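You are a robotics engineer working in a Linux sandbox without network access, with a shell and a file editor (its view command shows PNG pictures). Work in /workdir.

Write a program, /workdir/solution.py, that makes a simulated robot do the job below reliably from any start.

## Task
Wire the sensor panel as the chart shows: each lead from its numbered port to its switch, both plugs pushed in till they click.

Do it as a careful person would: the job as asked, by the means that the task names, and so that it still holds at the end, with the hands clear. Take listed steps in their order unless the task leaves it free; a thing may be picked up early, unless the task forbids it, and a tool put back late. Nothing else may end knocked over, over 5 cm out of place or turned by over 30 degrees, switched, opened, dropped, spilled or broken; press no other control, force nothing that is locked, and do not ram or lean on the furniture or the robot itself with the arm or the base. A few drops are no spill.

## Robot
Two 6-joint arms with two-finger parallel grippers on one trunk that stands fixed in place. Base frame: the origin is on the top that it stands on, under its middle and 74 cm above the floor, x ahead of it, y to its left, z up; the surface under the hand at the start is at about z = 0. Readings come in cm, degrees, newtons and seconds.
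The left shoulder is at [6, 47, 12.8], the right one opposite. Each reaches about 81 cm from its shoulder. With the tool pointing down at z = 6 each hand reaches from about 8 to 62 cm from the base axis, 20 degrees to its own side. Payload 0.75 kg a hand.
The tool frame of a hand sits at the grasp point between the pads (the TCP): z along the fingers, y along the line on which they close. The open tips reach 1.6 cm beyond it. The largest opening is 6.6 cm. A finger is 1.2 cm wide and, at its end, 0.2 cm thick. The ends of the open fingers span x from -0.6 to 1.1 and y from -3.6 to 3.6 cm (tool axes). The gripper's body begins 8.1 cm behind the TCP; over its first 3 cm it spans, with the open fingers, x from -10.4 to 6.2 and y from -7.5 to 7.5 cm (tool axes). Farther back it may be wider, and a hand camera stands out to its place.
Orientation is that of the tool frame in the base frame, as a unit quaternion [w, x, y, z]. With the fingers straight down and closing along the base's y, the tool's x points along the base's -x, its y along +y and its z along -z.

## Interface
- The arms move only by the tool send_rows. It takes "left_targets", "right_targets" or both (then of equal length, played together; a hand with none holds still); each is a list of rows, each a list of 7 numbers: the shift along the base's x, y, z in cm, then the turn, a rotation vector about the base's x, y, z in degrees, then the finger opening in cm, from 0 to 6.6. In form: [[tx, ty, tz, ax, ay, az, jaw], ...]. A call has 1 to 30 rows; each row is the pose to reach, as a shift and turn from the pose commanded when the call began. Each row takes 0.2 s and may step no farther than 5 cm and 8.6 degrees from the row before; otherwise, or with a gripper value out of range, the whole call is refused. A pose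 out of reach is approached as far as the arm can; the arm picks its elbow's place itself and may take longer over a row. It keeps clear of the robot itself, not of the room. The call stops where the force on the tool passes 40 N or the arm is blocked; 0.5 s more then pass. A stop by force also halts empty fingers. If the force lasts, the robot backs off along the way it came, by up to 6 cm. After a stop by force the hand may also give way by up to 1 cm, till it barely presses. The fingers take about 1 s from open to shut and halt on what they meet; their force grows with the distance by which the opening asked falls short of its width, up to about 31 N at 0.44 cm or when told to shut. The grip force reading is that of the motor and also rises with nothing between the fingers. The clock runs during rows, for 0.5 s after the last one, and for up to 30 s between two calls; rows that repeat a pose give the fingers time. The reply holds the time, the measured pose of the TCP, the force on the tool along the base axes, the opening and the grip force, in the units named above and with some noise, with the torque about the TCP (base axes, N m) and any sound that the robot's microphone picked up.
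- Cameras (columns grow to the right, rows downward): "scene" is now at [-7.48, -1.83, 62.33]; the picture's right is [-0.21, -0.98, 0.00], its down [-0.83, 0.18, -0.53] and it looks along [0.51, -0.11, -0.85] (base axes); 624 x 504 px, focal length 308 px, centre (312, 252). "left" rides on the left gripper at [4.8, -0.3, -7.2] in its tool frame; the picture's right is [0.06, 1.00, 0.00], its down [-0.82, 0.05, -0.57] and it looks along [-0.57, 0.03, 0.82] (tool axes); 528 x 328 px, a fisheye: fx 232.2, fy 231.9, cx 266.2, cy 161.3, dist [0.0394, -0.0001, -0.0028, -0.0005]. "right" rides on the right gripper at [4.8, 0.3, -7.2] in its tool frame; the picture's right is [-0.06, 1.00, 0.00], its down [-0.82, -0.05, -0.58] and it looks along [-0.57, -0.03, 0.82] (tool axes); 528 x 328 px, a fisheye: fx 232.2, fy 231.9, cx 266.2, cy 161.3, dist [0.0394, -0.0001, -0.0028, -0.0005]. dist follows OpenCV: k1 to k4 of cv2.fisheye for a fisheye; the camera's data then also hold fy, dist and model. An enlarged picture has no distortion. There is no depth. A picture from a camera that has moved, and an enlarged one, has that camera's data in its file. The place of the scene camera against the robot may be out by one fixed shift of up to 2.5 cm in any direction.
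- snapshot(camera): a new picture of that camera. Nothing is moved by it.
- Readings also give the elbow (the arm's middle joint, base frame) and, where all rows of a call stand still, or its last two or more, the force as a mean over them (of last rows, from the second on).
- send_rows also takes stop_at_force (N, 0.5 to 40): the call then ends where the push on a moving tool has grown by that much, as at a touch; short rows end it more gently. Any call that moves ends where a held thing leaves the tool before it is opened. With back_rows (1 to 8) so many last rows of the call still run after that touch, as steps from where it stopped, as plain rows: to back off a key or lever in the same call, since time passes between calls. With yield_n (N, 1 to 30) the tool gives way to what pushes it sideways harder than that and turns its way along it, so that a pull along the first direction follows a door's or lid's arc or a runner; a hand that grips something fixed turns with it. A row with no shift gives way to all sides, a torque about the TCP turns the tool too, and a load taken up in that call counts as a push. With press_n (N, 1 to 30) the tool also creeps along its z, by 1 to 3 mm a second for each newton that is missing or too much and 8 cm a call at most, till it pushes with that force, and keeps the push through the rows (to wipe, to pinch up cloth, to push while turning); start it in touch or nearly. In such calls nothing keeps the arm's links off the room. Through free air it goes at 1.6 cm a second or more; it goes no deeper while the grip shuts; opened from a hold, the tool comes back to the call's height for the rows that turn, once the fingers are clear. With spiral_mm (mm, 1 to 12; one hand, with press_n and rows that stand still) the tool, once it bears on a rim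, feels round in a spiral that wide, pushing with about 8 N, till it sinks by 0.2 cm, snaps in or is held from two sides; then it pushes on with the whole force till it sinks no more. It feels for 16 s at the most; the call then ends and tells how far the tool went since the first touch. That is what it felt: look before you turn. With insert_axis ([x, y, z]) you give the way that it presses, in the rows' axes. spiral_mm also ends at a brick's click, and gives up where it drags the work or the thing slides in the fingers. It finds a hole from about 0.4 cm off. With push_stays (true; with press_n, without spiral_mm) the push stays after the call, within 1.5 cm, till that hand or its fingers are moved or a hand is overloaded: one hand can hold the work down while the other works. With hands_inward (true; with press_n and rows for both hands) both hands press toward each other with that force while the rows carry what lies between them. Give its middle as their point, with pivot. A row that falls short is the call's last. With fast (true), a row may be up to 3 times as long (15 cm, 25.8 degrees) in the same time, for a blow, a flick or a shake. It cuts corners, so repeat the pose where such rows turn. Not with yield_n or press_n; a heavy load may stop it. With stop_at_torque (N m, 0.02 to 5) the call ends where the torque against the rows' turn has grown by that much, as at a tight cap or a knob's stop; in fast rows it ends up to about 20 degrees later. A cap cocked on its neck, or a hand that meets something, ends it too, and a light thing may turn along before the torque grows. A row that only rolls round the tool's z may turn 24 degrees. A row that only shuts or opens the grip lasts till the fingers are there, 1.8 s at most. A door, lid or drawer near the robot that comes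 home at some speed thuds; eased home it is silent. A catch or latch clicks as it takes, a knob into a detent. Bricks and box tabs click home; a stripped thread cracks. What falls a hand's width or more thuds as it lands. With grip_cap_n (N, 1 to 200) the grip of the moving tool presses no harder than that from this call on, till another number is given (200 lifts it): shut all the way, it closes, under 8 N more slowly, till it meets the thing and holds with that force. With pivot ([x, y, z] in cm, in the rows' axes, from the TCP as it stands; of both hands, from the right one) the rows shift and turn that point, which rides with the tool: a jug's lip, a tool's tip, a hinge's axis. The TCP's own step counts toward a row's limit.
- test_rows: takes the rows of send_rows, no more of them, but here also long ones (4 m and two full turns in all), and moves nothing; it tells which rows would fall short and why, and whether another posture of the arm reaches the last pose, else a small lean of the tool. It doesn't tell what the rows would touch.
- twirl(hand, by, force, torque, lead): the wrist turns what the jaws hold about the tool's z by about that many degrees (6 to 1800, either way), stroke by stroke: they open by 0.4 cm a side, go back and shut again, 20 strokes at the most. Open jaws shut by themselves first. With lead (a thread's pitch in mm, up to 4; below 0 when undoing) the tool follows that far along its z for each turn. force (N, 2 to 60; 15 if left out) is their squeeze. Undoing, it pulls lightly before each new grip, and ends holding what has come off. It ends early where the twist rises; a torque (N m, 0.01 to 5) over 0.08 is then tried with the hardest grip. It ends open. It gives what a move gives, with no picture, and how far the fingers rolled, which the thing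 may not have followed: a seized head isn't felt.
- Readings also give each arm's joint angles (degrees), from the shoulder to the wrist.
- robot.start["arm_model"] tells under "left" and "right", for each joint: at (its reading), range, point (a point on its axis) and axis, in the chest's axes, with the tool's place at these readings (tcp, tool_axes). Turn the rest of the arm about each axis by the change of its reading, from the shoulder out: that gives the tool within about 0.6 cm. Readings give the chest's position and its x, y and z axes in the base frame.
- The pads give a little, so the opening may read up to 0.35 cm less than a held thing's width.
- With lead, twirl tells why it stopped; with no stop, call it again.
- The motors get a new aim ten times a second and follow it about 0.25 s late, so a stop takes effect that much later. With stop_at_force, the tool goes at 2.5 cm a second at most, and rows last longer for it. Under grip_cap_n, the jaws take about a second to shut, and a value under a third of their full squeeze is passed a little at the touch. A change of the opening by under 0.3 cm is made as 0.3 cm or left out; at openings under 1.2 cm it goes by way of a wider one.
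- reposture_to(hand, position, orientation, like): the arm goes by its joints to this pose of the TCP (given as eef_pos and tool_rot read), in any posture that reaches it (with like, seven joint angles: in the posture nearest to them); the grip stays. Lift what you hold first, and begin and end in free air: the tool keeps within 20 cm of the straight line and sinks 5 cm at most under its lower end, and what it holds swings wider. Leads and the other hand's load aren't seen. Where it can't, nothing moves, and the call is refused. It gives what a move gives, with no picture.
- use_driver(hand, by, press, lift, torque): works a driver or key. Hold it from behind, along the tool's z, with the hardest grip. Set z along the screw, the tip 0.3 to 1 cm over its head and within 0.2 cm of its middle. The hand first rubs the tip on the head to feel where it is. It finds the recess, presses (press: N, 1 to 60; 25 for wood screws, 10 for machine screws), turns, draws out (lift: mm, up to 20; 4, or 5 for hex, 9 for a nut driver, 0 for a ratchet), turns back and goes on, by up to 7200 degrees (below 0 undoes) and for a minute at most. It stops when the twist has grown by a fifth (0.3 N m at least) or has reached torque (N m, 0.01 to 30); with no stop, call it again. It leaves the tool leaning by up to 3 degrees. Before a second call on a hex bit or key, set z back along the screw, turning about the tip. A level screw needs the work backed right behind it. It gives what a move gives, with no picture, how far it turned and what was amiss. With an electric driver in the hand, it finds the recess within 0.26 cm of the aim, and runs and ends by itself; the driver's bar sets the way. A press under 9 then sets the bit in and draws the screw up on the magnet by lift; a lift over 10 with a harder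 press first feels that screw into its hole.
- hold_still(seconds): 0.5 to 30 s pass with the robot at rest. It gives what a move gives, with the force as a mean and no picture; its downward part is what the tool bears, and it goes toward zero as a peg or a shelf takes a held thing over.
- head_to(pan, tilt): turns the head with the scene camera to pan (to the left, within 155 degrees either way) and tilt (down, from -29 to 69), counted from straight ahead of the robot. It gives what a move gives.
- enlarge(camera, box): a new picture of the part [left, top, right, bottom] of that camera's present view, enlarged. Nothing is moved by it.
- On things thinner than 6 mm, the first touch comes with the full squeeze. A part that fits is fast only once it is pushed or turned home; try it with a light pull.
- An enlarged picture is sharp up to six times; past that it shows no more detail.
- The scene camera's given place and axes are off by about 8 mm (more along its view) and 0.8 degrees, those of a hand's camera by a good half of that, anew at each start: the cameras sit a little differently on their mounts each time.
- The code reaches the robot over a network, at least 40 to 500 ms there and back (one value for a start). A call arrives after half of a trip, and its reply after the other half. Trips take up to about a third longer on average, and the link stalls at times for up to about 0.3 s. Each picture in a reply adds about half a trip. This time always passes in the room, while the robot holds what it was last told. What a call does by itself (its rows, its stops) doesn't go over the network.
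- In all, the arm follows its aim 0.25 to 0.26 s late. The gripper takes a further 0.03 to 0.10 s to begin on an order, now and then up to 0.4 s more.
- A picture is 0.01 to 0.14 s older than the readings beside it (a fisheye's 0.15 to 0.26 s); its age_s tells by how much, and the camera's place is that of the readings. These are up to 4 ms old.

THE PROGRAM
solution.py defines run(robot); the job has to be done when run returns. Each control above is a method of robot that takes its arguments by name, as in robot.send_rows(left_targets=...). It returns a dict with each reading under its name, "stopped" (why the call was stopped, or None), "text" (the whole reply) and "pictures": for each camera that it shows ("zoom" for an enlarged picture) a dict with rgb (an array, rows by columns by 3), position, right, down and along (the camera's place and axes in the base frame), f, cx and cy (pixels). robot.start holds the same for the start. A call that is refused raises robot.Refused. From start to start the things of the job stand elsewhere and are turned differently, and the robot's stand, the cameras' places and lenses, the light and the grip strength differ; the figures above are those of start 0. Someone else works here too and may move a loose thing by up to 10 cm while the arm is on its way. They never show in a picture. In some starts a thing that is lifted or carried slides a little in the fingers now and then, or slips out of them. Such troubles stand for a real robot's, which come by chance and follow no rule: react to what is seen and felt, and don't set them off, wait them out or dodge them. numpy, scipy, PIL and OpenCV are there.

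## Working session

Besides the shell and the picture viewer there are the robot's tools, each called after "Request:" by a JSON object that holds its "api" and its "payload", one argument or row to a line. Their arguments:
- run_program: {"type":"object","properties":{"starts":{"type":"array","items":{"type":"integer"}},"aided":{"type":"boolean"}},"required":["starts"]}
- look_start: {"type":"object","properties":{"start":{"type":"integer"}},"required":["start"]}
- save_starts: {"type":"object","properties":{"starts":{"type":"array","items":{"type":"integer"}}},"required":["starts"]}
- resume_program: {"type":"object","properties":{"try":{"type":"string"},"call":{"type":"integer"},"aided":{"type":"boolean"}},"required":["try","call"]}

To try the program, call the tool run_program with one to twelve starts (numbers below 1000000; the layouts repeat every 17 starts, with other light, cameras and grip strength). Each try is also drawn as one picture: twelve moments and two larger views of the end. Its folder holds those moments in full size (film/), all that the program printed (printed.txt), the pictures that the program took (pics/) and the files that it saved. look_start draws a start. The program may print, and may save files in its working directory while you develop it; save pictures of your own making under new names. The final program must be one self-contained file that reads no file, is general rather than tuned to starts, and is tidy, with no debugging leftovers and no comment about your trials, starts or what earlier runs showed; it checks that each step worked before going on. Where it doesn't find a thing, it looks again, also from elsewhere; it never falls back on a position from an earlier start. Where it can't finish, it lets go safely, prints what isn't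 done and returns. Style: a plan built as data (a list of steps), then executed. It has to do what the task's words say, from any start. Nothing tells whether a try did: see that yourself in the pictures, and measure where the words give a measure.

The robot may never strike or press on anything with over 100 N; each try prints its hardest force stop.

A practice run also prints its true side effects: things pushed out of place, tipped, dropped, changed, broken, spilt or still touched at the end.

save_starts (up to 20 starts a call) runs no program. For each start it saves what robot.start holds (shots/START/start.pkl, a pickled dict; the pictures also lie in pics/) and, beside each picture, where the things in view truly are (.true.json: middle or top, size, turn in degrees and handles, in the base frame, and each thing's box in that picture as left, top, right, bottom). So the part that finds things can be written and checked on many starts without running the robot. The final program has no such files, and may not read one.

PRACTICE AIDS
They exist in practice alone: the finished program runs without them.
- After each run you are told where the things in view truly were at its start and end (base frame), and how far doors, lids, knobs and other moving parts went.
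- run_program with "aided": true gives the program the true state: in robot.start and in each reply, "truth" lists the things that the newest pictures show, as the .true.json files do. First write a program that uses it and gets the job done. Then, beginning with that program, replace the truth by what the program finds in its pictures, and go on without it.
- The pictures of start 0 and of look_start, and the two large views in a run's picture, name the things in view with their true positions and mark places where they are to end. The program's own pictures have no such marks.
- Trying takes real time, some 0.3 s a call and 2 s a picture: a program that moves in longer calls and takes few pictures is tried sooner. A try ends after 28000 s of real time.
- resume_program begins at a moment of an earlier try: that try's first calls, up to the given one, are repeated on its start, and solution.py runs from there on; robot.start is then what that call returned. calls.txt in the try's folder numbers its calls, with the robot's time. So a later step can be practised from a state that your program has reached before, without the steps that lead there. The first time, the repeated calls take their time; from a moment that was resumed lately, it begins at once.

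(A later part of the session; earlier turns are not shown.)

```bash
cd /workdir; cat src/f_job.py
```

```text
# ---------------------------------------------------------------- the job

class Job:
    """What is known of the bench, and the actions that the plan is made of."""

    def __init__(self, robot):
        self.robot = robot
        self.hands = [Hand(robot, side) for side in SHOULDERS]
        self.scene = self.panel = None
        self.gaze = self.first_gaze = None
        self.scene_shift, self.scene_gains = np.zeros(3), View(robot.start["pictures"]["scene"]).gains()
        self.wiring, self.loose, self.cords, self.first_outs = {}, {}, {}, {}
        self.tugs, self.tried, self.laid, self.unseated = Counter(), [], [], set()

    # ------------------------------------------------------------ moving about

    def way(self, hand, p, R):
        return route(hand.side, hand.joints, inverse(hand.side, p, R), self.panel)

    def travel(self, hand, p, R, jaw=None):
        hand.follow(self.way(hand, p, R), jaw)

    def can_reach(self, grasp):
        """Whether the arm gets over a plug and down to it without meeting the robot's body."""
        hand, (p, R) = grasp.hand, grasp.pose(grasp.plug)
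        try:
            return hand.can_follow(self.way(hand, lifted(self.panel, p, TRAVEL_HEIGHT), R) + [inverse(hand.side, p, R)])
        except (Trouble, self.robot.Refused):
            return False

    def rise(self, hand):
        if hand.p[2] < TRAVEL_HEIGHT - 2:
            hand.glide(lifted(self.panel, hand.p, TRAVEL_HEIGHT), hand.R, 2)

    def park(self):
        """Both hands open and out at the sides, where they hide nothing."""
        for hand in sorted(self.hands, key=lambda hand: hand.p[2]):
            home = np.array([24 if self.panel else 30, np.sign(SHOULDERS[hand.side][1]) * 49, 27])
            if hand.flipped:
                self.rise(hand)
                hand.unflip(home, tool(0, 0))
            if length(hand.p - home) > 4 or hand.width < WIDE - 0.5:
                self.rise(hand)
                self.travel(hand, home, tool(0, 0), WIDE)

    def set_down(self, hand):
        """Lower what is in the hand to the top, clear of the panel, and draw the fingers out along their own line."""
        hand.relax()
        if hand.p[2] > 3:
            spot = hand.p - np.clip(13 - self.panel.gap(hand.p), 0, None) * self.panel.normal
            if hand.p[2] > TRAVEL_HEIGHT + 3:
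                self.travel(hand, np.r_[spot[:2], TRAVEL_HEIGHT], tool(heading_of(spot - SHOULDERS[hand.side]), LEAN / 2))
            else:
                hand.glide(spot, hand.R)
            hand.glide(np.r_[hand.p[:2], 2.6], hand.R)
            hand.set_jaw(2.6)
            hand.glide(hand.p - 7 * hand.R[:, 2], hand.R)

    def let_go(self, attempt):
        """After trouble: set down what is in the hand, or at last just open it, and get clear."""
        for hand in self.hands:
            if hand.jaw < 1 and hand.width > 0.25 and attempt < 2:
                self.set_down(hand)
            if hand.jaw < 1:
                hand.set_jaw(2.6)
        self.park()

    # ------------------------------------------------------------ looking

    def zoom(self, low, high):
        """An enlarged picture from the head of a box in the room."""
        uv = self.scene.pixel(box_corners(low, high) - self.scene_shift)
        box = np.clip([uv.min(0), uv.max(0)], 0, self.scene.size).ravel()
        reply = self.robot.enlarge(camera="scene", box=[int(b) for b in box])
        return View(reply["pictures"]["zoom"], self.scene_shift, self.scene_gains)

    def turn_head(self, gaze):
        """Look at the bench in one of a few ways."""
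        if gaze != self.gaze:
            pan, tilt = [(0, 56), (0, 49), (12, 58), (-12, 58), (0, 63)][gaze % 5]
            self.robot.head_to(pan=pan, tilt=tilt)
            self.gaze, self.scene = gaze, View(self.robot.snapshot(camera="scene")["pictures"]["scene"], gains=self.scene_gains)

    def calibrate(self, attempt):
        """Find where each hand's camera really sits, by the open fingers in its picture with the bare top behind them."""
        for hand in self.hands:
            shifts, side = [], np.sign(SHOULDERS[hand.side][1])
            for x, y, heading in ((20, 24, 0), (22, 30, -35), (22, 35, 0)):
                self.travel(hand, np.array([x, side * y, TRAVEL_HEIGHT + attempt]), tool(side * (heading - 5 * attempt), 0), WIDE)
                shift, score = hand.find_fingers()
                if score > 0.45 - 0.03 * attempt:
                    shifts.append(shift)
            agreeing = [shift for shift in shifts if sum(length(shift - other) < 0.25 for other in shifts) > 1]
            if not agreeing:
                raise Trouble(f"the {hand.side} fingers can't be made out")
            hand.camera_shift = np.median(agreeing, 0)
            self.park()
        return True

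    def read_panel(self, attempt):
        """Find the sockets, and read from the chart which two belong to each lead."""
        self.first_gaze = attempt
        self.turn_head(attempt)
        yellow = cv2.morphologyEx(self.scene.mask("yellow").astype(np.uint8), cv2.MORPH_OPEN, np.ones((3, 3)))
        count, _, sizes, centres = cv2.connectedComponentsWithStats(yellow)
        if count < 2:
            raise Trouble("the panel's hub isn't in view")
        hub = self.scene.hit(centres[1 + np.argmax(sizes[1:, cv2.CC_STAT_AREA])], 7 * UP)
        found, normal = find_sockets([self.zoom(hub + [-8, a, -4], hub + [6, b, 5]) for a, b in ((-4, 30), (-36, 2))], hub)
        labels = [socket_label(view, centre, normal) for centre, view in found]
        rows = read_chart(self.zoom(hub + [10, -30, -7], hub + [22, 30, 29]), hub + [18, 0, 12])
        if len(rows) != sum(not port for port, _ in labels) and attempt < 5:
            raise Trouble("the chart's rows and the panel's switches differ in number")
        colours, ports, switches = zip(*rows)
        ports = match_labels(ports, {k: form for k, (port, form) in enumerate(labels) if port})
        switches = match_labels(switches, {k: form for k, (port, form) in enumerate(labels) if not port})
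        self.wiring = {colour: (switch, port) for colour, port, switch in zip(colours, ports, switches)}
        self.panel = Panel(np.array([centre for centre, _ in found]), normal, labels)
        note("wiring", self.wiring, self.panel.sockets[0], heading_of(normal))
        return True

    def measure_panel(self, attempt):
        """Correct the head camera's place by what the hands' cameras see of the panel."""
        sockets, normal = self.panel.sockets, self.panel.normal
        shifts = []
        for hand in self.hands:
            between = (sockets[1:] + sockets[:-1]) / 2
            middle = between[np.argmin(np.abs(between[:, 1] - (0.12 + 0.06 * attempt) * SHOULDERS[hand.side][1]))]
            R = tool(heading_of(normal), LEAN)
            self.travel(hand, lifted(self.panel, middle - 12 * normal, TRAVEL_HEIGHT + 2), R)
            hand.glide(hand.p - 4 * UP, R)
            view = hand.look(middle + box_corners([0, -11, -2], [0, 11, 2]))
            offsets = [centre - sockets[k] for centre, _, k in sockets_in(view, middle, normal, self.panel.labels) if k is not None]
            if not offsets or length(np.median(offsets, 0)) > 7:
                raise Trouble(f"the {hand.side} hand doesn't see the sockets")
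            shifts.append(np.median(offsets, 0))
            self.park()
        shift = np.mean(shifts, 0) * [1, 1, 0]
        note("scene shift", shift, shifts)
        self.scene_shift, self.panel.sockets = self.scene_shift + shift, sockets + shift
        for hand, own in zip(self.hands, shifts):
            hand.panel_shift = own - shift
        return True

    def survey(self, attempt=0):
        """Find all loose plugs and where the leads lie, and see that the plugged ones are still in."""
        self.park()
        self.turn_head(self.first_gaze + attempt)
        panel = self.panel
        front = panel.sockets[:, 0].max()
        views = [self.zoom([-7, a, 0], [front + 4, b, 6]) for a, b in ((-5, 54), (-54, 5))]
        self.check_seating(measure=not attempt)
        seated = np.reshape([panel.seated(socket).at(GRIP) for socket in panel.plugged], (-1, 3))
        for colour in self.wiring:
            found, points = [], []
            for view in views:
                taken = view.hit(view.pixel(seated), RADIUS * UP)

                def on_top(p):
                    off_mast = np.hypot(np.maximum(p[:, 0], 0), p[:, 1]) > 4.8
                    return off_mast & (panel.gap(p) > -9) & ~panel.hides(view.position, p)

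                found += lying_plugs(view, colour, lambda p: on_top(p) & (cdist(p, taken).min(1, initial=9) > 1.7))
                points.append(cord_points(view, colour, on_top))
            self.cords[colour] = np.unique(np.vstack(points), axis=0)
            ends = []
            for plug in sorted(found, key=lambda plug: -plug.score):
                if plug.score > 0.7 and all(length(plug.at(GRIP) - end.at(GRIP)) > 2 for end in ends):
                    ends.append(plug)
            self.loose[colour] = ends[:sum(k not in panel.plugged for k in self.wiring[colour])]
        note("survey", {c[0]: [(*np.round(p.at(GRIP)[:2]).astype(int).tolist(), round(heading_of(p.axis)), round(p.score, 2)) for p in e] for c, e in self.loose.items() if e})
        return True

    def check_seating(self, measure):
        """Look closely whether a plug has come out, or stands out farther than the others or than it did at first."""
        panel, view, outs = self.panel, None, {}
        for socket, colour in sorted(panel.plugged.items()):
            home = panel.seated(socket)
            if view is None or not view.inside(view.pixel(home.at(np.array([-4, 1.5]))), 30).all():
                view = self.zoom(home.origin - [6, 17, 1], home.origin + [4, 2.5, 1])
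            if vacant(view, colour, home):
                print(f"The {panel.plugged.pop(socket)} plug has come out of its socket.")
                self.unseated.discard(socket)
            elif measure:
                seen = fit_plug(view, colour, home)
                outs[socket] = (home.origin - view.hit(view.pixel(seen.origin), home.origin)) @ home.axis if seen.score > 0.4 else TIP
        if measure:
            changes = {socket: out - self.first_outs.setdefault(socket, out) for socket, out in outs.items()}
            usual, drift = np.median([0, *outs.values()]), np.median([0, *changes.values()])
            self.unseated = {socket for socket, out in outs.items() if out - usual > (0.08 if changes[socket] - drift > 0.12 else 0.2)}
            note("  seat", " ".join(f"{k}:{outs[k]:.2f}({changes[k]:.2f})" for k in outs), self.unseated)

    def ends(self, colour, socket):
        """The end of a lead that goes into this socket, and its other end; a hidden one has no score."""
        panel, cord = self.panel, self.cords[colour]
        other = sum(self.wiring[colour]) - socket
        ends = list(self.loose[colour])
        if other in panel.plugged:
            ends.append(panel.seated(other))
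        if not ends or not len(cord):
            raise Trouble(f"no {colour} plug is in view")
        if len(ends) == 1:
            arc = np.nan_to_num(trace(cord, ends[0].at(GRIP)), posinf=0)
            last, before = (cord[np.argsort(np.abs(arc - arc.max() + k))[:8]].mean(0) for k in (0, 3))
            ends.insert(0, lying(last, heading_of(last - before)))
        if other not in panel.plugged:
            ends.sort(key=lambda end: end.origin[1] * (socket - other))
        return ends

    def other_leads(self, colour, fixed=False):
        """Points of the other leads, or only of those that are plugged in."""
        others = set(self.panel.plugged.values() if fixed else self.cords) - {colour}
        return np.vstack([np.zeros((0, 2))] + [self.cords[other] for other in others])

    def failures(self, grasp):
        """What speaks against a grasp because the same hand has just tried about there in vain."""
        return 6 * sum(hand is grasp.hand and length(place - grasp.plug.at(GRIP)) < 3 for hand, place in self.tried)

    def look_at_held(self, hand, colour, held, also=()):
        """The held plug's pose in the hand, and the view that shows it."""
        if hand.width < 1:
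            raise Trouble(f"the {colour} plug has slipped out")
        guess = hand.in_room(held)
        view = hand.look([guess.at(-3.6), guess.at(TIP + 0.3), *also])
        held = hand.in_hand(fit_plug(view, colour, guess, held=True))
        note("   held", held.origin, held.axis, round(held.score, 2), "w", hand.width)
        return held, view

    # ------------------------------------------------------------ handling

    def hover(self, grasp):
        """Bring the open hand over a plug; gives the view from there."""
        hand, plug = grasp.hand, grasp.plug
        p, R = grasp.pose(plug)
        self.tried.append((hand, plug.at(GRIP)))
        self.travel(hand, lifted(self.panel, p, max(TRAVEL_HEIGHT, p[2] + 7)), R, WIDE)
        hand.glide(lifted(self.panel, p, p[2] + 6.3), R)
        hand.learn_sag()
        return hand.look(plug.at(GRIP) + box_corners([-4.5, -4.5, 0], [4.5, 4.5, 0]))

    def pick(self, colour, grasp, wary=False):
        """Take a plug from the top or out of a socket and lift it; gives its pose in the hand. If wary, a crossed one is left."""
        def possible(other):
            p, R = other.pose(seen)
            q = inverse(hand.side, p, R)
            return leeway(q) > 0 and grasp_room(panel, p - shift, R, other.opening()) > 0.3 and hand.can_follow([q])

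        def check_uncrossed():
            if wary and crossed(view, colour, seen, -3.4):
                raise Trouble(f"another lead lies across the {colour} plug")

        hand, plug, panel = grasp.hand, grasp.plug, self.panel
        note("pick", colour, hand.side, grasp.skew, grasp.lean, grasp.roll, round(grasp.cost, 1), "gap", round(panel.gap(plug.at(GRIP)), 1))
        view = self.hover(grasp)
        found = lying_plugs(view, colour, lambda points: np.linalg.norm(points - plug.at(GRIP), axis=1) < 4.5, plug.origin[2])
        if not found or found[0].score < 0.5:
            raise Trouble(f"the {colour} plug isn't where it was")
        seen = fit_plug(view, colour, found[0])
        shift = (seen.at(GRIP) - plug.at(GRIP)) * [1, 1, 0]
        note("   seen", seen.origin, round(heading_of(seen.axis)), round(pitch_of(seen.axis)), round(found[0].score, 2), round(seen.score, 2), "shift", shift)
        if length(shift) > 4 or level(heading_of(seen.axis)) @ plug.axis < 0.9:
            raise Trouble(f"the {colour} plug has moved")
        check_uncrossed()
        if not possible(grasp):
            alike = (other for other in grasps(panel, hand, seen, shift) if abs(other.skew - grasp.skew) < 35)
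            grasp = next(filter(possible, islice(alike, 10)), None)
            if grasp is None:
                raise Trouble(f"the {colour} plug is out of reach")
            note("   regrasp", grasp.skew, grasp.lean, grasp.roll)
< truncated lines 270-363 >
...sp.plug.at(GRIP), stuck.at(GRIP)
        litter, fixed = self.other_leads(colour), self.other_leads(colour, fixed=True)
        (p, R), ways = grasp.pose(grasp.plug), []
        for x, y in product(range(9, 38, 2), range(-41, 42, 2)):
            middle = np.array([x, y, RADIUS])
            drawn = length(end - middle) - place
            if 4 < drawn < 24 and length(middle - far_end) < slack and panel.gap(middle) > 7 and not in_the_way(fixed, start, middle):
                comes = lying(end - drawn * unit(end - middle), heading_of(end - middle))
                turned = about(2, wrap(heading_of(end - middle) - heading_of(end - start))) @ R
                cost = ((drawn - 11) / 6) ** 2 + crowding(litter, comes) + 0.3 * max(10 - panel.gap(comes.origin), 0)
                cost += max(length(end - far_end) - length(comes.origin - far_end), 0) / 4 + 1.5 * in_the_way(litter, start, middle)
                ways.append((cost, p + middle - start + UP, turned, comes))
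        return cheapest(ways, work_out)

    def plan_tug(self, colour, ends):
        """The grasp of a cord and the pose to draw it to that best free one of its ends, rather the first; or None."""
        def work_out(grasp, *details):
            cost, pose = self.tug_goal(colour, *details, grasp) if self.can_reach(grasp) else (np.inf, None)
            return cost, (grasp, pose)

        cord, litter, ways = self.cords[colour], self.other_leads(colour), []
        for extra, (stuck, other) in ((0, ends), (2, ends[::-1])):
            arc, back = trace(cord, stuck.at(GRIP)), trace(cord, other.at(GRIP))
            for place in range(5, 31, 2) if stuck.origin[2] < 3 else ():
                piece = cord_at(cord, arc, place)
                slack = np.inf if other.origin[2] < 3 else (back[np.abs(arc - place) < 0.8] + 2).min(initial=LEAD_SPAN - place)
                for heading, hand in product((0, 180), self.hands) if piece and slack > HANGING else ():
                    turned = lying(piece.at(GRIP), heading_of(piece.axis) + heading)
                    for grasp in islice(grasps(self.panel, hand, turned, radius=CORD), 1):
                        cost = extra + abs(place - 7) / 4 + cramp(hand.side, *grasp.pose(turned)) / 2 + crowding(litter, turned)
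                        ways.append((cost + grasp.cost + self.failures(grasp), grasp, stuck, other.at(GRIP), place, slack))
        return cheapest(sorted(ways, key=lambda way: way[0])[:20], work_out)[1]

    def tug(self, colour, grasp, pose):
        """Take a piece of cord and draw it along the top to a pose."""
        hand, piece, panel = grasp.hand, grasp.plug, self.panel
        note("tug", colour, piece.at(GRIP), round(heading_of(piece.axis)), hand.side, grasp.skew, grasp.lean, grasp.roll, "gap", round(panel.gap(piece.at(GRIP)), 1), "to", pose[0])
        goal, turned = pose
        piece = find_cord(self.hover(grasp), colour, piece, 4.5)
        shift = piece.origin - grasp.plug.origin
        p, R = grasp.pose(piece)
        hand.prepare(p, R, -UP)
        hand.place(approach(panel, p - shift, R, 2.8) + shift, R, max(grasp.opening(), 4.0), share=1)
        view = hand.look(piece.at(GRIP) + box_corners([-3, -3, 0], [3, 3, 0]))
        piece = find_cord(view, colour, piece, 2)
        p, R = grasp.pose(piece)
        note("   cord", shift, piece.origin - grasp.plug.origin)
        hand.place(approach(panel, p, R, 1.8), R, best_hold(view, colour, piece, grasp)[1])
        hand.touch_down(approach(panel, p, R, 0.8), R)
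        hand.set_jaw(0)
        note("   shut", hand.width, hand.p - p)
        if hand.width < 0.2:
            raise Trouble(f"the fingers missed the {colour} cord")
        if panel.gap(hand.p) < 7:
            hand.glide(lifted(panel, hand.p, hand.p[2] + 0.6), R, 1)
        hand.glide(hand.p + 0.4 * (goal - hand.p) + 0.6 * UP, R)
        hand.glide(goal, turned, 1)
        hand.set_jaw(2.4)
        self.rise(hand)

    def find_socket(self, hand, colour, held, socket, roll):
        """Look along the held plug for the socket, told by its label or else by its place."""
        panel, normal = self.panel, self.panel.normal
        centre = panel.sockets[socket] + hand.panel_shift
        spacing = np.sort(np.linalg.norm(panel.sockets - panel.sockets[socket], axis=1))[1]
        for aside in (0, -1.2, 1.2, -2.2, 2.2):
            p, R = pose_for(held, Plug(centre - (TIP + 4) * normal - 0.9 * UP + aside * panel.left, normal), roll)
            hand.prepare(p, R, normal)
            hand.place(p, R, share=1)
            held, view = self.look_at_held(hand, colour, held, [centre + 4.3 * UP])
            if held.score < 0.45 and not well_held(held):
                raise Trouble(f"the {colour} plug has turned in the fingers")
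            for seen, facing, label in sockets_in(view, centre, normal, panel.labels):
                near = np.all(np.abs((seen - centre) @ np.c_[normal, panel.left, UP]) < [3, 0.45 * spacing, 2])
                if label == socket or (label is None and near):
                    return held, seen, facing
                if label is not None:
                    centre = seen + panel.sockets[socket] - panel.sockets[label]
        raise Trouble("the socket isn't where it was expected")

    def line_up(self, hand, colour, held, centre, facing, roll):
        """Bring the pin close before the hole; gives the pose at which it would touch."""
        R, doubts = pose_for(held, Plug(centre, facing), roll)[1], 0
        for step, (gap, drop) in enumerate([(2.2, 0.7), (0.9, 0), (0.4, 0), (0.3, 0), (0.3, 0), (0.3, 0)]):
            hand.place(centre - gap * facing - drop * UP - R @ held.at(TIP), R)
            seen, view = self.look_at_held(hand, colour, held, [centre + 2 * UP])
            if drop:
                holes = view.hit(view.pixel(find_holes(view, centre)), centre, facing)
                *ring, score = fit_ring(view, min(holes, key=lambda hole: length(hole - centre), default=centre), facing, 2)
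            else:
                *ring, score = fit_ring(view, centre, facing, 0.01, (0, 181))
            if min(seen.score, score) < 0.35:
                note("   ring doubt", round(score, 2))
                doubts += 1
                if doubts > 1:
                    raise Trouble("the pin or the socket can't be seen well")
                continue
            held, (centre, facing) = seen, ring
            if drop:
                R = pose_for(held, Plug(centre, facing), roll)[1]
            miss = centre - hand.in_room(held).at(TIP)
            aside = miss - (miss @ facing) * facing
            touch = hand.p + aside + (miss @ facing) * self.panel.normal
            note("   ring", centre, round(heading_of(facing), 1), round(pitch_of(facing), 1), round(score, 2), "miss", round(miss @ facing, 2), aside)
            if step >= 2 and length(aside) < 0.03 + 0.02 * step:
                break
        return held, centre, touch, R

    def push_home(self, hand, held, touch, R):
        """Push straight in with a growing force; tells whether the plug clicked home."""
        normal, clicks = self.panel.normal, hand.clicks
        hand.glide(touch, R, 0.15)
        offset, steer = hand.sag + hand.way * BAND / 2, np.zeros(6)
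        for force in range(2, 25, 2):
            depth = (hand.p - touch) @ normal
            if hand.clicks > clicks or (force > 8 and depth < 0.15):
                break
            line = inverse(hand.side, touch + depth * normal, R)
            steer -= 0.3 * (hand.joints - line)
            load = joint_torques(hand.side, line, held.at(GRIP), force * normal) / STIFFNESS
            aim = inverse(hand.side, touch + (depth + 0.2) * normal, R) + offset + load + steer
            try:
                hand.play([(hand.aim + aim) / 2, aim, aim])
            except Trouble:
                break
            note("   push", force, hand.p - touch, turn_vector(hand.R @ R.T), hand.clicks > clicks)
        hand.relax()
        return hand.clicks > clicks

    def insert(self, hand, colour, held, socket, roll, whole):
        """Carry a held plug to its socket and push it home; whole tells that its lead is to be lifted out first."""
        panel = self.panel
        note("insert", colour, socket, hand.side, roll)
        centre = panel.sockets[socket] + hand.panel_shift
        p, R = pose_for(held, Plug(centre - (TIP + 5) * panel.normal, panel.normal), roll)
        (self.lift_out if whole else self.travel)(hand, lifted(panel, p, TRAVEL_HEIGHT), R)
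        hand.glide(p, R)
        hand.learn_sag()
        held, centre, facing = self.find_socket(hand, colour, held, socket, roll)
        for _ in range(3):
            held, centre, touch, R = self.line_up(hand, colour, held, centre, facing, roll)
            if self.push_home(hand, held, touch, R):
                panel.plugged[socket], self.laid = colour, []
                self.first_outs.pop(socket, None)
                hand.set_jaw(2.1)
                hand.glide(hand.p - 3 * hand.R[:, 2], hand.R, 1)
                self.rise(hand)
                return
            hand.glide(touch - 2 * panel.normal, R, 0.5)
            held = self.look_at_held(hand, colour, held)[0]
        raise Trouble(f"the {colour} plug didn't click in")

    # ------------------------------------------------------------ the step for one plug

    def entry(self, hand, sockets, held=None):
        """Cost, roll and socket of this hand's best way into one of these sockets, rather into the first."""
        ways = [(*best_entry(self.panel, hand, socket, held), socket) for socket in sockets]
        return min((cost + DETOUR / 2 * rank, roll, socket) for rank, (cost, roll, socket) in enumerate(ways))

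    def choose_grasp(self, colour, ends, sockets):
        """The best grasp of one of these ends, or None; a hand that can't go on to a socket counts as a detour."""
        def cost(grasp):
            return grasp.cost + (detours[grasp.hand] if abs(grasp.lean - LEAN) < 10 else DETOUR)

        detours = {hand: min(self.entry(hand, sockets)[0], DETOUR) for hand in self.hands}
        choices = [grasp for hand, end in product(self.hands, ends) for grasp in islice(grasps(self.panel, hand, end), 8)]
        for grasp in choices:
            grasp.cost += min(crowding(self.other_leads(colour), grasp.plug), 8) + self.failures(grasp)
        return next(filter(self.can_reach, sorted(choices, key=cost)[:12]), None)

    def reseat(self, colour, socket, whole):
        """Draw a plug out of its socket and push it in anew; whole tells that its lead is to be lifted out between."""
        panel = self.panel
        del panel.plugged[socket]
        try:
            grasp = self.choose_grasp(colour, [panel.seated(socket)], [socket])
            if not grasp:
                raise Trouble(f"the {colour} plug can't be taken in its socket")
            held = self.pick(colour, grasp)
        except Trouble:
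            panel.plugged[socket] = colour
            raise
        self.unseated.discard(socket)
        self.insert(grasp.hand, colour, held, socket, best_entry(panel, grasp.hand, socket, held)[1], whole)

    def plug_in(self, attempt, colour, socket):
        """Bring one end of a lead into its socket, or else to a better place to start from."""
        panel = self.panel
        self.survey(attempt // 3)
        if socket in self.unseated:
            print(f"The {colour} plug isn't home in its socket.")
            self.reseat(colour, socket, whole=False)
        if socket in panel.plugged:
            return True
        plug, other = self.ends(colour, socket)
        sockets = [socket] + [k for k in self.wiring[colour] if k != socket and k not in panel.plugged]
        grasp = self.choose_grasp(colour, [end for end in (plug, other) if end.score], sockets)
        if grasp and grasp.plug is other:
            plug, other = other, plug
        if not grasp or grasp.cost > FAIR + 5 * self.tugs[colour]:
            self.tugs[colour] += 1
            tug = self.plan_tug(colour, (plug, other))
            if tug:
                self.tug(colour, *tug)
                return False
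        if not grasp:
            if attempt > 3 and len(sockets) == 1:
                self.reseat(colour, sum(self.wiring[colour]) - socket, whole=True)
                return False
            raise Trouble(f"the {colour} lead can't be taken where it lies")
        hand, taker = grasp.hand, min(self.hands, key=lambda hand: self.entry(hand, sockets))
        held = self.pick(colour, grasp, wary=self.tugs[colour] < 2)
        cost, roll, target = self.entry(hand, sockets, held)
        if held.score and hand.width < 1.45 and cost < DETOUR and well_held(held):
            self.insert(hand, colour, held, target, roll, whole=len(sockets) > 1)
        else:
            self.lay_down(hand, colour, held, plug, other, taker)
        return socket in panel.plugged

    def open_sockets(self):
        return [(colour, socket) for colour, pair in self.wiring.items() for socket in pair
                if socket not in self.panel.plugged or socket in self.unseated]


# ---------------------------------------------------------------- the plan

FIRST_STEPS = [(Job.calibrate,), (Job.read_panel,), (Job.measure_panel,), (Job.survey,)]


def wiring_steps(job):
    """Lead by lead, the one nearest to the panel first: its switch, then its port; at last a check."""
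    def distance(item):
        return np.mean([job.panel.gap(end.origin) for end in job.loose[item[0]]] or 0)

    return [(Job.plug_in, *item) for item in sorted(job.open_sockets(), key=distance)] + [(Job.survey,)]


def execute(job, plan, attempts=8):
    """Do each step till it reports that it is done; gives the steps that never did."""
    failed = []
    for step in plan:
        action, *arguments = step
        for attempt in range(attempts):
            note("==", action.__name__, *arguments, attempt)
            try:
                if action(job, attempt, *arguments):
                    break
            except (Trouble, ValueError, job.robot.Refused) as trouble:
                print(f"{action.__name__}: {trouble}")
                note("!!", trouble)
                recover(job)
        else:
            failed.append(step)
    return failed


def recover(job):
    for attempt in range(4):
        try:
            return job.let_go(attempt)
        except (Trouble, job.robot.Refused) as trouble:
            print(f"let_go: {trouble}")
            note("!!", trouble)


def run(robot):
    job = Job(robot)
    for step in FIRST_STEPS:
        if execute(job, [step]):
            print(f"Nothing is wired: {step[0].__name__} failed.")
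            return
    for _ in range(3):
        if job.open_sockets():
            execute(job, wiring_steps(job))
    recover(job)
    for colour, socket in job.open_sockets():
        print(f"Not done: the {colour} lead isn't in socket {socket + 1} from the left.")
    if not job.open_sockets():
        print("All leads are plugged in as the chart shows.")
```

```bash
cd /workdir; sed -n 268,366p src/f_job.py
```

```text
                raise Trouble(f"the {colour} plug is out of reach")
            note("   regrasp", grasp.skew, grasp.lean, grasp.roll)
        p, R = grasp.pose(seen)
        hand.prepare(p, R, p - approach(panel, p, R, 1))
        hand.place(approach(panel, p - shift, R, 2.8) + shift, R, max(grasp.opening(), 4.0), share=1)
        view = hand.look([seen.at(s) + side * across(seen.axis)[0] for s in (-4.5, 2.5) for side in (-2, 2)])
        seen = fit_plug(view, colour, seen)
        note("   seen", seen.origin, round(heading_of(seen.axis)), round(pitch_of(seen.axis)), round(seen.score, 2))
        if seen.score < 0.3:
            raise Trouble(f"the {colour} plug isn't where it was")
        check_uncrossed()
        along, opening = best_hold(view, colour, seen, grasp)
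        p, R = grasp.pose(seen, along)
        hand.place(approach(panel, p, R, 1.8), R, opening)
        for deeper in (0, 0.6):
            hand.glide(p - deeper * UP, R, 0.5)
            note("   down", hand.p - p, "z", hand.p[2])
            hand.set_jaw(0)
            note("   shut", hand.width, hand.p - p)
            if 1 < hand.width < 1.45:
                break
            empty = hand.width < 0.2
            hand.set_jaw(min(max(opening, hand.width + 1.2), WIDE))
            if deeper or not empty:
                raise Trouble(f"the fingers didn't close on the {colour} plug alone")
        if panel.gap(hand.p) < 7:
            hand.glide(lifted(panel, hand.p, max(hand.p[2], 2.6)), hand.R, 1)
        self.rise(hand)
        hand.learn_sag()
        held, view = self.look_at_held(hand, colour, usual_hold(grasp, along))
        if held.score < 0.4:
            held = usual_hold(grasp, along)
        if crossed(view, colour, hand.in_room(held), -2.4):
            raise Trouble(f"another lead came up with the {colour} plug")
        self.tried, self.tugs[colour] = [], 0
        return held

    def lift_out(self, hand, p, R):
        """Lift the whole lead clear of the others, then lay it over them on the way down to a pose."""
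        shoulder = SHOULDERS[hand.side]
        up = np.array([min(hand.p[0], 24), hand.p[1], 26])
        if leeway(inverse(hand.side, up, hand.R)) > 0 and hand.can_follow([inverse(hand.side, up, hand.R)]):
            hand.glide(up, hand.R, 2)
        span = np.array([max(18, self.panel.sockets[:, 0].mean() - 18), p[1] - 30 * np.sign(shoulder[1]), 0]) - shoulder * [1, 1, 0]
        top = shoulder * [1, 1, 0] + np.clip(length(span), 38, 57) * unit(span) + HANG_HEIGHT * UP
        turned = tool(heading_of(span), 86)
        hand.sweep(self.way(hand, top, turned))
        spin = turn_vector(R @ turned.T)
        hand.sweep([inverse(hand.side, top + (p - top) * [np.sin(a), np.sin(a), 1 - np.cos(a)], turn(spin * a * 2 / np.pi) @ turned)
                    for a in np.linspace(0, np.pi / 2, 21)[1:]])

    def lay_down(self, hand, colour, held, near, far_end, taker):
        """Lay the held plug on a free spot near a given pose, where the taker can grasp it squarely."""
        panel, litter = self.panel, self.other_leads(colour)
        spots = []
        for gap, y, heading in product(range(11, 28, 2), range(-39, 40, 3), range(-135, 136, 15)):
            middle = np.array([panel.sockets[:, 0].mean() - gap, y, RADIUS])
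            span = (middle - far_end.at(-4)) * [1, 1, 0]
            if length(span) < LEAD_SPAN - 3 and middle[0] > 11:
                bend = abs(wrap(heading - heading_of(span)))
                cost = length(middle - near.at(GRIP)) / 8 + (wrap(heading - heading_of(near.axis)) / 90) ** 2 + (bend / 90) ** 2
                spots.append((cost + 3 * sum(length(middle - place) < 7 for place in self.laid), middle, heading))

        def work_out(middle, heading):
            spot = lying(middle, heading)
            pose = pose_for(held, spot)
            cost = pose_cost(panel, hand.side, *pose, 3.0)
            if cost < np.inf:
                cost += crowding(litter, spot) + square_cost(panel, taker, spot)
            if cost < np.inf:
                cost += grasp_cost(panel, taker, Plug(spot.at(SPRING), spot.axis)) / 3
            return cost, pose

        cost, pose = cheapest(spots, work_out)
        if cost == np.inf:
            raise Trouble(f"no place to lay the {colour} plug")
        p, R = pose
        p[2] = max(p[2], 1.6)
        self.laid.append(p)
        note("lay", p, round(heading_of(R @ held.axis)))
        self.travel(hand, lifted(panel, p, TRAVEL_HEIGHT), R)
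        hand.glide(p + 2 * UP, R)
        hand.learn_sag()
        hand.glide(p + 0.3 * UP, R, 0.6)
        hand.set_jaw(2.8)
        self.rise(hand)

    def tug_goal(self, colour, stuck, far_end, place, slack, grasp):
        """Cost and pose of the best place to draw a grasped piece of cord to, so that the stuck end comes to lie free."""
        def work_out(goal, turned, comes):
            cost = pose_cost(panel, hand.side, goal, turned, 3.0)
            if cost == np.inf or abs(inverse(hand.side, goal, turned)[5] - inverse(hand.side, p, R)[5]) > 120:
                return np.inf, None
            return cost + min(grasp_cost(panel, taker, comes) for taker in self.hands), (goal, turned)

        hand, panel, start, end = grasp.hand, self.panel, grasp.plug.at(GRIP), stuck.at(GRIP)
        litter, fixed = self.other_leads(colour), self.other_leads(colour, fixed=True)
        (p, R), ways = grasp.pose(grasp.plug), []
        for x, y in product(range(9, 38, 2), range(-41, 42, 2)):
```

```bash
cd /workdir; cat src/a_geom.py src/b_arm.py src/d_hand.py
```

```text
"""Wire the sensor panel as its chart shows.

The head camera reads the chart and finds sockets and plugs; each hand's own
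camera then guides the grasp and the way into the socket. Lengths are in cm,
angles in degrees, forces in N.
"""
import re
from collections import Counter
from dataclasses import dataclass
from itertools import islice, product

import cv2
import numpy as np
from scipy import ndimage
from scipy.optimize import least_squares, linear_sum_assignment
from scipy.sparse.csgraph import connected_components, dijkstra
from scipy.spatial.distance import cdist
from scipy.spatial.transform import Rotation

UP = np.array([0.0, 0.0, 1.0])


class Trouble(Exception):
    """An attempt went wrong in a way that a fresh look may mend."""


# ---------------------------------------------------------------- geometry

def unit(v):
    v = np.asarray(v, float)
    return v / np.linalg.norm(v, axis=-1, keepdims=True)


def length(v):
    return float(np.linalg.norm(v))


def wrap(angle):
    return (angle + 180) % 360 - 180


def turn(vector):
    return Rotation.from_rotvec(np.asarray(vector, float), degrees=True).as_matrix()


def turn_vector(R):
    return Rotation.from_matrix(R).as_rotvec(degrees=True)


def about(axis, angle):
    c, s = np.cos(np.radians(angle)), np.sin(np.radians(angle))
    i, j = (axis + 1) % 3, (axis + 2) % 3
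    R = np.eye(3)
    R[i, i], R[i, j], R[j, i], R[j, j] = c, -s, s, c
    return R


def level(heading):
    a = np.radians(heading)
    return np.stack([np.cos(a), np.sin(a), 0 * a], -1)


def heading_of(d):
    return float(np.degrees(np.arctan2(d[1], d[0])))


def pitch_of(d):
    return float(np.degrees(np.arcsin(d[2])))


def across(d):
    """The level direction to the left of d, and the one above it."""
    left = unit(np.cross(UP, d))
    return left, np.cross(d, left)


def aligning(a, b):
    """The shortest turn that takes direction a to direction b."""
    axis = np.cross(a, b)
    return turn(axis * np.degrees(np.arctan2(length(axis), a @ b)) / max(length(axis), 1e-9))


def tool(heading, lean, roll=0.0):
    """Fingers down, leaning toward the heading and rolled about it."""
    return about(2, heading) @ about(0, roll) @ about(1, 180 - lean)


def box_corners(low, high):
    return np.array(list(product(*zip(low, high))), float)


# ---------------------------------------------------------------- the arm and what is in its way

SHOULDERS = {"left": np.array([6.0, 47.0, 12.8]), "right": np.array([6.0, -47.0, 12.8])}
UPPER_ARM, FOREARM, HAND, KINK, WIDE = 30.594, 30.0, 19.97, 11.31, 6.6
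LIMITS = np.array([[-170, -98, 46, -120, 15, -165], [170, 66, 168, 120, 120, 165]])


def forward(side, q):
    swing = about(2, q[0])
    forearm = swing @ about(1, q[1] + q[2])
    R = forearm @ about(2, q[3]) @ about(1, q[4]) @ about(2, q[5])
    elbow = SHOULDERS[side] + UPPER_ARM * (swing @ about(1, q[1] + KINK))[:, 2]
    return elbow + FOREARM * forearm[:, 2] + HAND * R[:, 2], R


def arm_joints(side, wrist):
    """The first three joints for a place of the wrist; straight toward it where it is too far."""
    w = wrist - SHOULDERS[side]
    d = np.clip(length(w), 5, UPPER_ARM + FOREARM - 1e-3)
    upper, fore = np.degrees(np.arccos([(d * d + UPPER_ARM ** 2 - FOREARM ** 2) / (2 * d * UPPER_ARM),
                                        (d * d + FOREARM ** 2 - UPPER_ARM ** 2) / (2 * d * FOREARM)]))
    return np.array([heading_of(w), 90 - pitch_of(unit(w)) - upper - KINK, upper + fore + KINK])


def inverse(side, p, R):
    q = arm_joints(side, p - HAND * R[:, 2])
    M = (about(2, q[0]) @ about(1, q[1] + q[2])).T @ R
    return np.r_[q, np.degrees([np.arctan2(M[1, 2], M[0, 2]), np.arccos(M[2, 2]), np.arctan2(M[2, 1], -M[2, 0])])]


def leeway(q):
    """How far the joints are from their nearest limit."""
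    return min((q - LIMITS[0]).min(), (LIMITS[1] - q).min())


def cramp(side, p, R):
    """How much too close the wrist comes to its own shoulder's axis to work with ease."""
    return max(22 - length((p - HAND * R[:, 2] - SHOULDERS[side])[:2]), 0)


def joint_torques(side, q, point, force):
    """What the joints must give, in N m, to push with a force at a point of the tool's frame."""
    def place(joints):
        p, R = forward(side, joints)
        return p + R @ point

    return np.array([(place(q + k) - place(q)) @ force for k in 0.01 * np.eye(6)]) / np.radians(0.01) / 100


def block(low, high):
    """Points at most 2 cm apart that fill a box."""
    return list(product(*(np.linspace(a, b, int((b - a) / 2) + 2) for a, b in zip(low, high))))


GRIPPER_BODY = np.array(block([-2.3, -7.6, -10.6], [2.8, 7.6, -8]) + block([-11, -2.4, -14.5], [-4, 2.4, -9.5])
                        + block([3.8, -1.2, -9.7], [6.2, 1.2, -7]) + block([-3, -3, -23], [3, 3, -11]))
FINGER = np.array([(x, y, z) for z, y, xs in [(1.6, 0.2, (-0.22, 0.8)), (0.6, 0.55, (-0.4, 0.95)), (-0.4, 1.0, (-0.6, 1.1)),
                                              (-2, 1.7, (-1.1, 1.5)), (-4, 2.55, (-1.8, 1.9)), (-6, 2.7, (-2.4, 2.4))] for x in xs])
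POSTS = [((0, 0), 5.0, 4.0), ((0, 0), 3.0, 70.0)] + [(s[:2], r, h) for s in SHOULDERS.values() for r, h in ((11.3, 15.0), (7.5, 22.0))]


def gripper_points(p, R, opening):
    """Points of the gripper's body, of its fingers and of the gap between them."""
    finger = FINGER + [0, opening / 2, 0]
    return p + np.vstack([GRIPPER_BODY, *(finger * [1, side, 1] for side in (-1, -0.35, 0.35, 1))]) @ R.T


class Panel:
    """The row of sockets from left to right, what is plugged in, and the room that all of it takes."""

    def __init__(self, sockets, normal, labels):
        self.sockets, self.normal, self.labels = sockets, normal, labels
        self.left = across(normal)[0]
        self.plugged = {}

    def local(self, points):
        """Depth behind the face, place to the left of the first socket, and height."""
        return (points - self.sockets[0] * [1, 1, 0]) @ np.array([self.normal, self.left, UP]).T

    def gap(self, points):
        return -self.local(points)[..., 0]

    def seated(self, socket):
        """The pose of a plug that is home in a socket."""
        return Plug(self.sockets[socket] - COLLAR * self.normal, self.normal)

    def hides(self, camera, points):
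        """Whether the panel's boxes stand between the camera and these points."""
        eye, far = self.local(camera), self.local(points)
        crossing = eye + (far - eye) * (eye[0] / (eye[0] - far[:, :1]))
        end = self.local(self.sockets[-1])[1]
        return (far[:, 0] > 0) & (crossing[:, 2] > 0.9) & (crossing[:, 1] < 3.4) & (crossing[:, 1] > end - 3.4)

    def clearance(self, points):
        """The least distance from these points to the panel, its chart, its plugs and the robot's posts."""
        places = self.local(self.sockets)[:, 1]
        boxes = [([0, places[-1] - 2.7, 2.2], [5, 2.7, 10.7]), ([1, places[-1] - 2, 2.2], [5, 2, 12.7]),
                 ([3.5, places[-1] - 6.5, 0], [5, 6.5, 13.5]), ([6, places[-1] - 8, 0], [60, 4, 40])]
        boxes += [([-4.6, places[k] - 0.6, 4.2], [0, places[k] + 0.6, 5.6]) for k in self.plugged]
        low, high = np.moveaxis(np.array(boxes), 1, 0)
        local = self.local(points)[:, None]
        outside = np.linalg.norm(np.maximum(np.maximum(low - local, local - high), 0), axis=-1).min()
        return min([outside] + [np.maximum(np.linalg.norm(points[:, :2] - centre, axis=1) - radius, points[:, 2] - top).min()
                                for centre, radius, top in POSTS])


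BOWS = np.array([[0, 0, 0], [-4, 0, 3], [0, 0, 7], [-8, 0, 6], [6, 0, 4], [-6, 0, 0], [-12, 0, 12], [10, 0, 10], [0, 0, 18],
                 [0, 7, 5], [0, -7, 5], [-12, 0, 0]])


def route(side, start, end, panel):
    """Joint rows through free air: the wrist goes straight or in a bow, and turns evenly, early or late."""
    def room(q):
        p, R = forward(side, q)
        return -9 if p[2] < lowest or leeway(q) < least else panel.clearance(gripper_points(p, R, WIDE)) if panel else 9

    poses = forward(side, start), forward(side, end)
    a, b = (p - HAND * R[:, 2] for p, R in poses)
    lowest, least = min(8, *(p[2] - 1 for p, _ in poses)), min(-6, leeway(start) - 2, leeway(end) - 2)
    count = int(max(length(b - a) / 2.8, np.abs(end - start).max() / 6, 2))
    for wanted, pace, bow in product((2, 0.5), (0, 0.3, -0.3), BOWS):
        wanted = min(wanted, room(start) - 0.3, room(end) - 0.3)
        path = [np.r_[arm_joints(side, a + t * (b - a) + np.sin(np.pi * t) * bow), start[3:] + (t + pace * np.sin(np.pi * t)) * (end - start)[3:]]
                for t in np.arange(1, count + 1) / count]
        if all(room(q) > wanted for q in path[:-1]):
            return path
    raise Trouble("no free way for the arm")
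# ---------------------------------------------------------------- one hand

BAND = np.array([0.5, 1.8, 1.1, 0.5, 0.6, 0.5])  # How far each joint's aim can move before friction lets it follow.
STIFFNESS = np.array([1.1, 2.5, 4.1, 0.45, 1.25, 0.18])  # N m for each degree that a joint lags.
MOST_SAG = np.array([2, 3, 3, 6, 4, 6])


class Hand:
    """An arm with soft joints: each rests at its aim, less its sag and the slack of its friction."""

    def __init__(self, robot, side):
        self.robot, self.side, self.clicks = robot, side, 0
        self.read(robot.start)
        self.aim, self.jaw = self.joints, min(self.width, WIDE)
        self.sag, self.slack, self.way = np.zeros(6), np.zeros(6), np.ones(6)
        self.lens = robot.start["pictures"][side]
        view = View(self.lens)
        self.mount, self.camera_axes = (view.position - self.p) @ self.R, self.R.T @ view.axes
        self.gains = view.gains()
        self.camera_shift = np.zeros(3)
        self.panel_shift = np.zeros(3)

    def read(self, reply):
        self.p = np.array(reply[f"{self.side}_eef_pos"], float)
        self.R = Rotation.from_quat(np.roll(reply[f"{self.side}_tool_rot"], -1)).as_matrix()
        self.width, self.force = reply[f"{self.side}_gripper_width"], reply[f"{self.side}_force"]
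        self.joints, self.flipped = inverse(self.side, self.p, self.R), reply[f"{self.side}_joint angles"][5] < 0
        self.clicks += len(re.findall("^heard.*snap", reply["text"], re.M))

    def targets(self, aims):
        """Joint aims as the argument of a call; the turn is counted on past half a circle."""
        origin, turned = forward(self.side, self.aim)
        rows, spin = [], np.zeros(3)
        for q in aims:
            p, R = forward(self.side, q)
            short = turn_vector(R @ turned.T)
            spin = short if short @ spin > -90 ** 2 else short - 360 * unit(short)
            rows.append(np.r_[p - origin, spin, self.jaw].tolist())
        return {f"{self.side}_targets": rows}

    def can_follow(self, path):
        aims = [q + self.sag for q in path[::-(len(path) // 30 + 1)][::-1]]
        return "fall short" not in self.robot.test_rows(**self.targets(aims))["text"]

    def play(self, aims, jaw=None):
        """Send joint aims as rows; a stop is raised as Trouble."""
        self.jaw = self.jaw if jaw is None else jaw
        rows = []
        for last, q in zip([self.aim, *aims], aims):
            (a, Ra), (b, Rb) = forward(self.side, last), forward(self.side, q)
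            parts = int(max(length(b - a) / 4.2, length(turn_vector(Rb @ Ra.T)) / 7.5)) + 1
            rows += list(np.linspace(last, q, parts + 1)[1:])
        while rows:
            count = 30 if all(length(row[3:6]) < 170 for row in self.targets(rows[:30])[f"{self.side}_targets"]) else 22
            part, rows = rows[:count], rows[count:]
            reply = self.robot.send_rows(**self.targets(part))
            for q in part:
                self.slack, self.aim = np.clip(self.slack + q - self.aim, -BAND / 2, BAND / 2), q
            self.read(reply)
            if reply["stopped"] or "out of reach" in reply["text"]:
                self.aim, self.slack = self.joints, np.zeros(6)
                raise Trouble(reply["stopped"] or f"the {self.side} arm fell short")

    def set_jaw(self, jaw):
        self.play([self.aim], jaw)

    def learn_sag(self, share=1.0):
        self.sag = np.clip(self.sag + share * (self.aim - self.slack - self.joints - self.sag), -MOST_SAG, MOST_SAG)

    def follow(self, path, jaw=None):
        """Go along joint rows through free air."""
        self.play([q + self.sag for q in path + path[-1:]], jaw)
        self.learn_sag()

    def sweep(self, path):
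        """Go along joint rows with a gentle start and stop, so that what hangs from the hand swings little."""
        path = np.array([self.joints, *path])
        places = (1 - np.cos(np.linspace(0, np.pi, 30)[1:])) / 2 * (len(path) - 1)
        self.follow(list(np.transpose([np.interp(places, range(len(path)), joint) for joint in path.T])))

    def glide(self, p, R, step=1.5, jaw=None):
        """Go straight to a pose."""
        count = int(length(p - self.p) / step) + 1
        spin = turn_vector(R @ self.R.T)
        path = [inverse(self.side, self.p + t * (p - self.p), turn(t * spin) @ self.R) for t in np.arange(1, count + 1) / count]
        if np.abs(np.diff([self.joints] + path, axis=0)).max() > 60 or min(q[4] for q in path) < min(5, self.joints[4] - 1):
            raise Trouble("the wrist would have to turn over")
        going = path[-1] - self.joints
        slack = np.where(np.abs(going) > 0.15, np.sign(going) * BAND / 2, self.slack)
        self.play([q + self.sag + slack for q in path + path[-1:]], jaw)

    def prepare(self, p, R, direction):
        """Have each joint settle from the side on which it will go on along this direction."""
        self.way = np.where(inverse(self.side, p + 0.3 * direction, R) > inverse(self.side, p, R), 1, -1)

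    def place(self, p, R, jaw=None, share=0.5):
        """Come to rest exactly at a pose in free air, each joint from its prepared side."""
        goal = inverse(self.side, p, R)
        aim = goal + self.sag + self.way * BAND / 2
        behind = aim - self.way * (BAND + 0.4) * ((goal - self.joints) * self.way < 0.3 + BAND / 2 - self.way * self.slack)
        count = int(np.abs(behind - self.aim).max() / 2.5) + 1
        self.play([*np.linspace(self.aim, behind, count + 1)[1:], *(behind + t * (aim - behind) for t in (0, 0.45, 0.8, 1, 1))], jaw)
        self.learn_sag(share)
        note("   place", self.p - p, turn_vector(self.R @ R.T), "sag", self.sag)

    def unflip(self, p, R):
        """Go to a pose high in free air, and bring a wrist that has bent over backward round again."""
        orientation, like = np.roll(Rotation.from_matrix(R).as_quat(), 1), np.insert(inverse(self.side, p, R), 2, 0)
        self.read(self.robot.reposture_to(hand=self.side, position=p.tolist(), orientation=orientation.tolist(), like=like.tolist()))
        self.aim, self.sag, self.slack = self.joints, np.zeros(6), np.zeros(6)

    def relax(self):
        """Take the push out of the arm."""
        self.play(list(np.linspace(self.aim, self.joints + self.sag, 5)[1:]))

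    def look(self, points, margin=12):
        """An enlarged picture from the hand's camera that takes in these points."""
        local = ((np.reshape(points, (-1, 3)) - self.p) @ self.R - self.mount - self.camera_shift) @ self.camera_axes
        angle = np.arccos(unit(local)[:, 2])
        radius = angle * np.polyval([*self.lens["dist"][::-1], 1], angle ** 2)
        uv = unit(local[:, :2]) * radius[:, None] * self.lens["f"] + [self.lens["cx"], self.lens["cy"]]
        size = np.array(self.lens["rgb"].shape[1::-1])
        half = np.clip(np.ptp(uv, axis=0).max() / 2 + margin, 45, size.min() / 2 - 4)
        middle = np.clip((uv.min(0) + uv.max(0)) / 2, half, size - half)
        reply = self.robot.enlarge(camera=self.side, box=[int(b) for b in np.r_[middle - half, middle + half]])
        return View(reply["pictures"]["zoom"], self.R @ self.camera_shift, self.gains)

    def find_fingers(self):
        """The shift of the camera that the open fingers show, and how well they fit their picture."""
        view = self.look(self.p + box_corners([-0.6, -3.3, -0.4], [0.8, 3.3, 1.6]) @ self.R.T, 25)
        shift, score = fit_fingers(view, self.p, self.R, self.width)
        note("calibrate", self.side, shift, score)
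        return self.camera_shift + shift, score

    def touch_down(self, p, R):
        """Go to a pose just over the top, then on down till the fingertips rest on it, even as they shut."""
        def sink(depth):
            self.play([inverse(self.side, p - depth * UP, R) + self.sag + self.slack] * 2)
            note("   touch", depth, self.p[2] - p[2] + depth, self.force[2])
            return self.p[2] - p[2] + depth, self.force[2]

        self.glide(p, R, 0.5)
        least_lag, least_force = self.p[2] - p[2], self.force[2]
        for depth in np.arange(0.2, 2.1, 0.2):
            lag, force = sink(depth)
            if lag > min(least_lag + 0.45, 0.8) or force > 22 or (lag > least_lag + 0.15 and force > least_force + 4):
                break
            least_lag, least_force = min(lag, least_lag), min(force, least_force)
        if abs(R[2, 1]) > 0.1:
            lift = max(self.width - 1.5, 0) / 2 * abs(R[2, 1])
            self.set_jaw(1.5)
            sink(depth + lift)

    def in_hand(self, plug):
        return Plug((plug.origin - self.p) @ self.R, plug.axis @ self.R, plug.score)

    def in_room(self, held):
        return Plug(self.p + self.R @ held.origin, self.R @ held.axis, held.score)
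```

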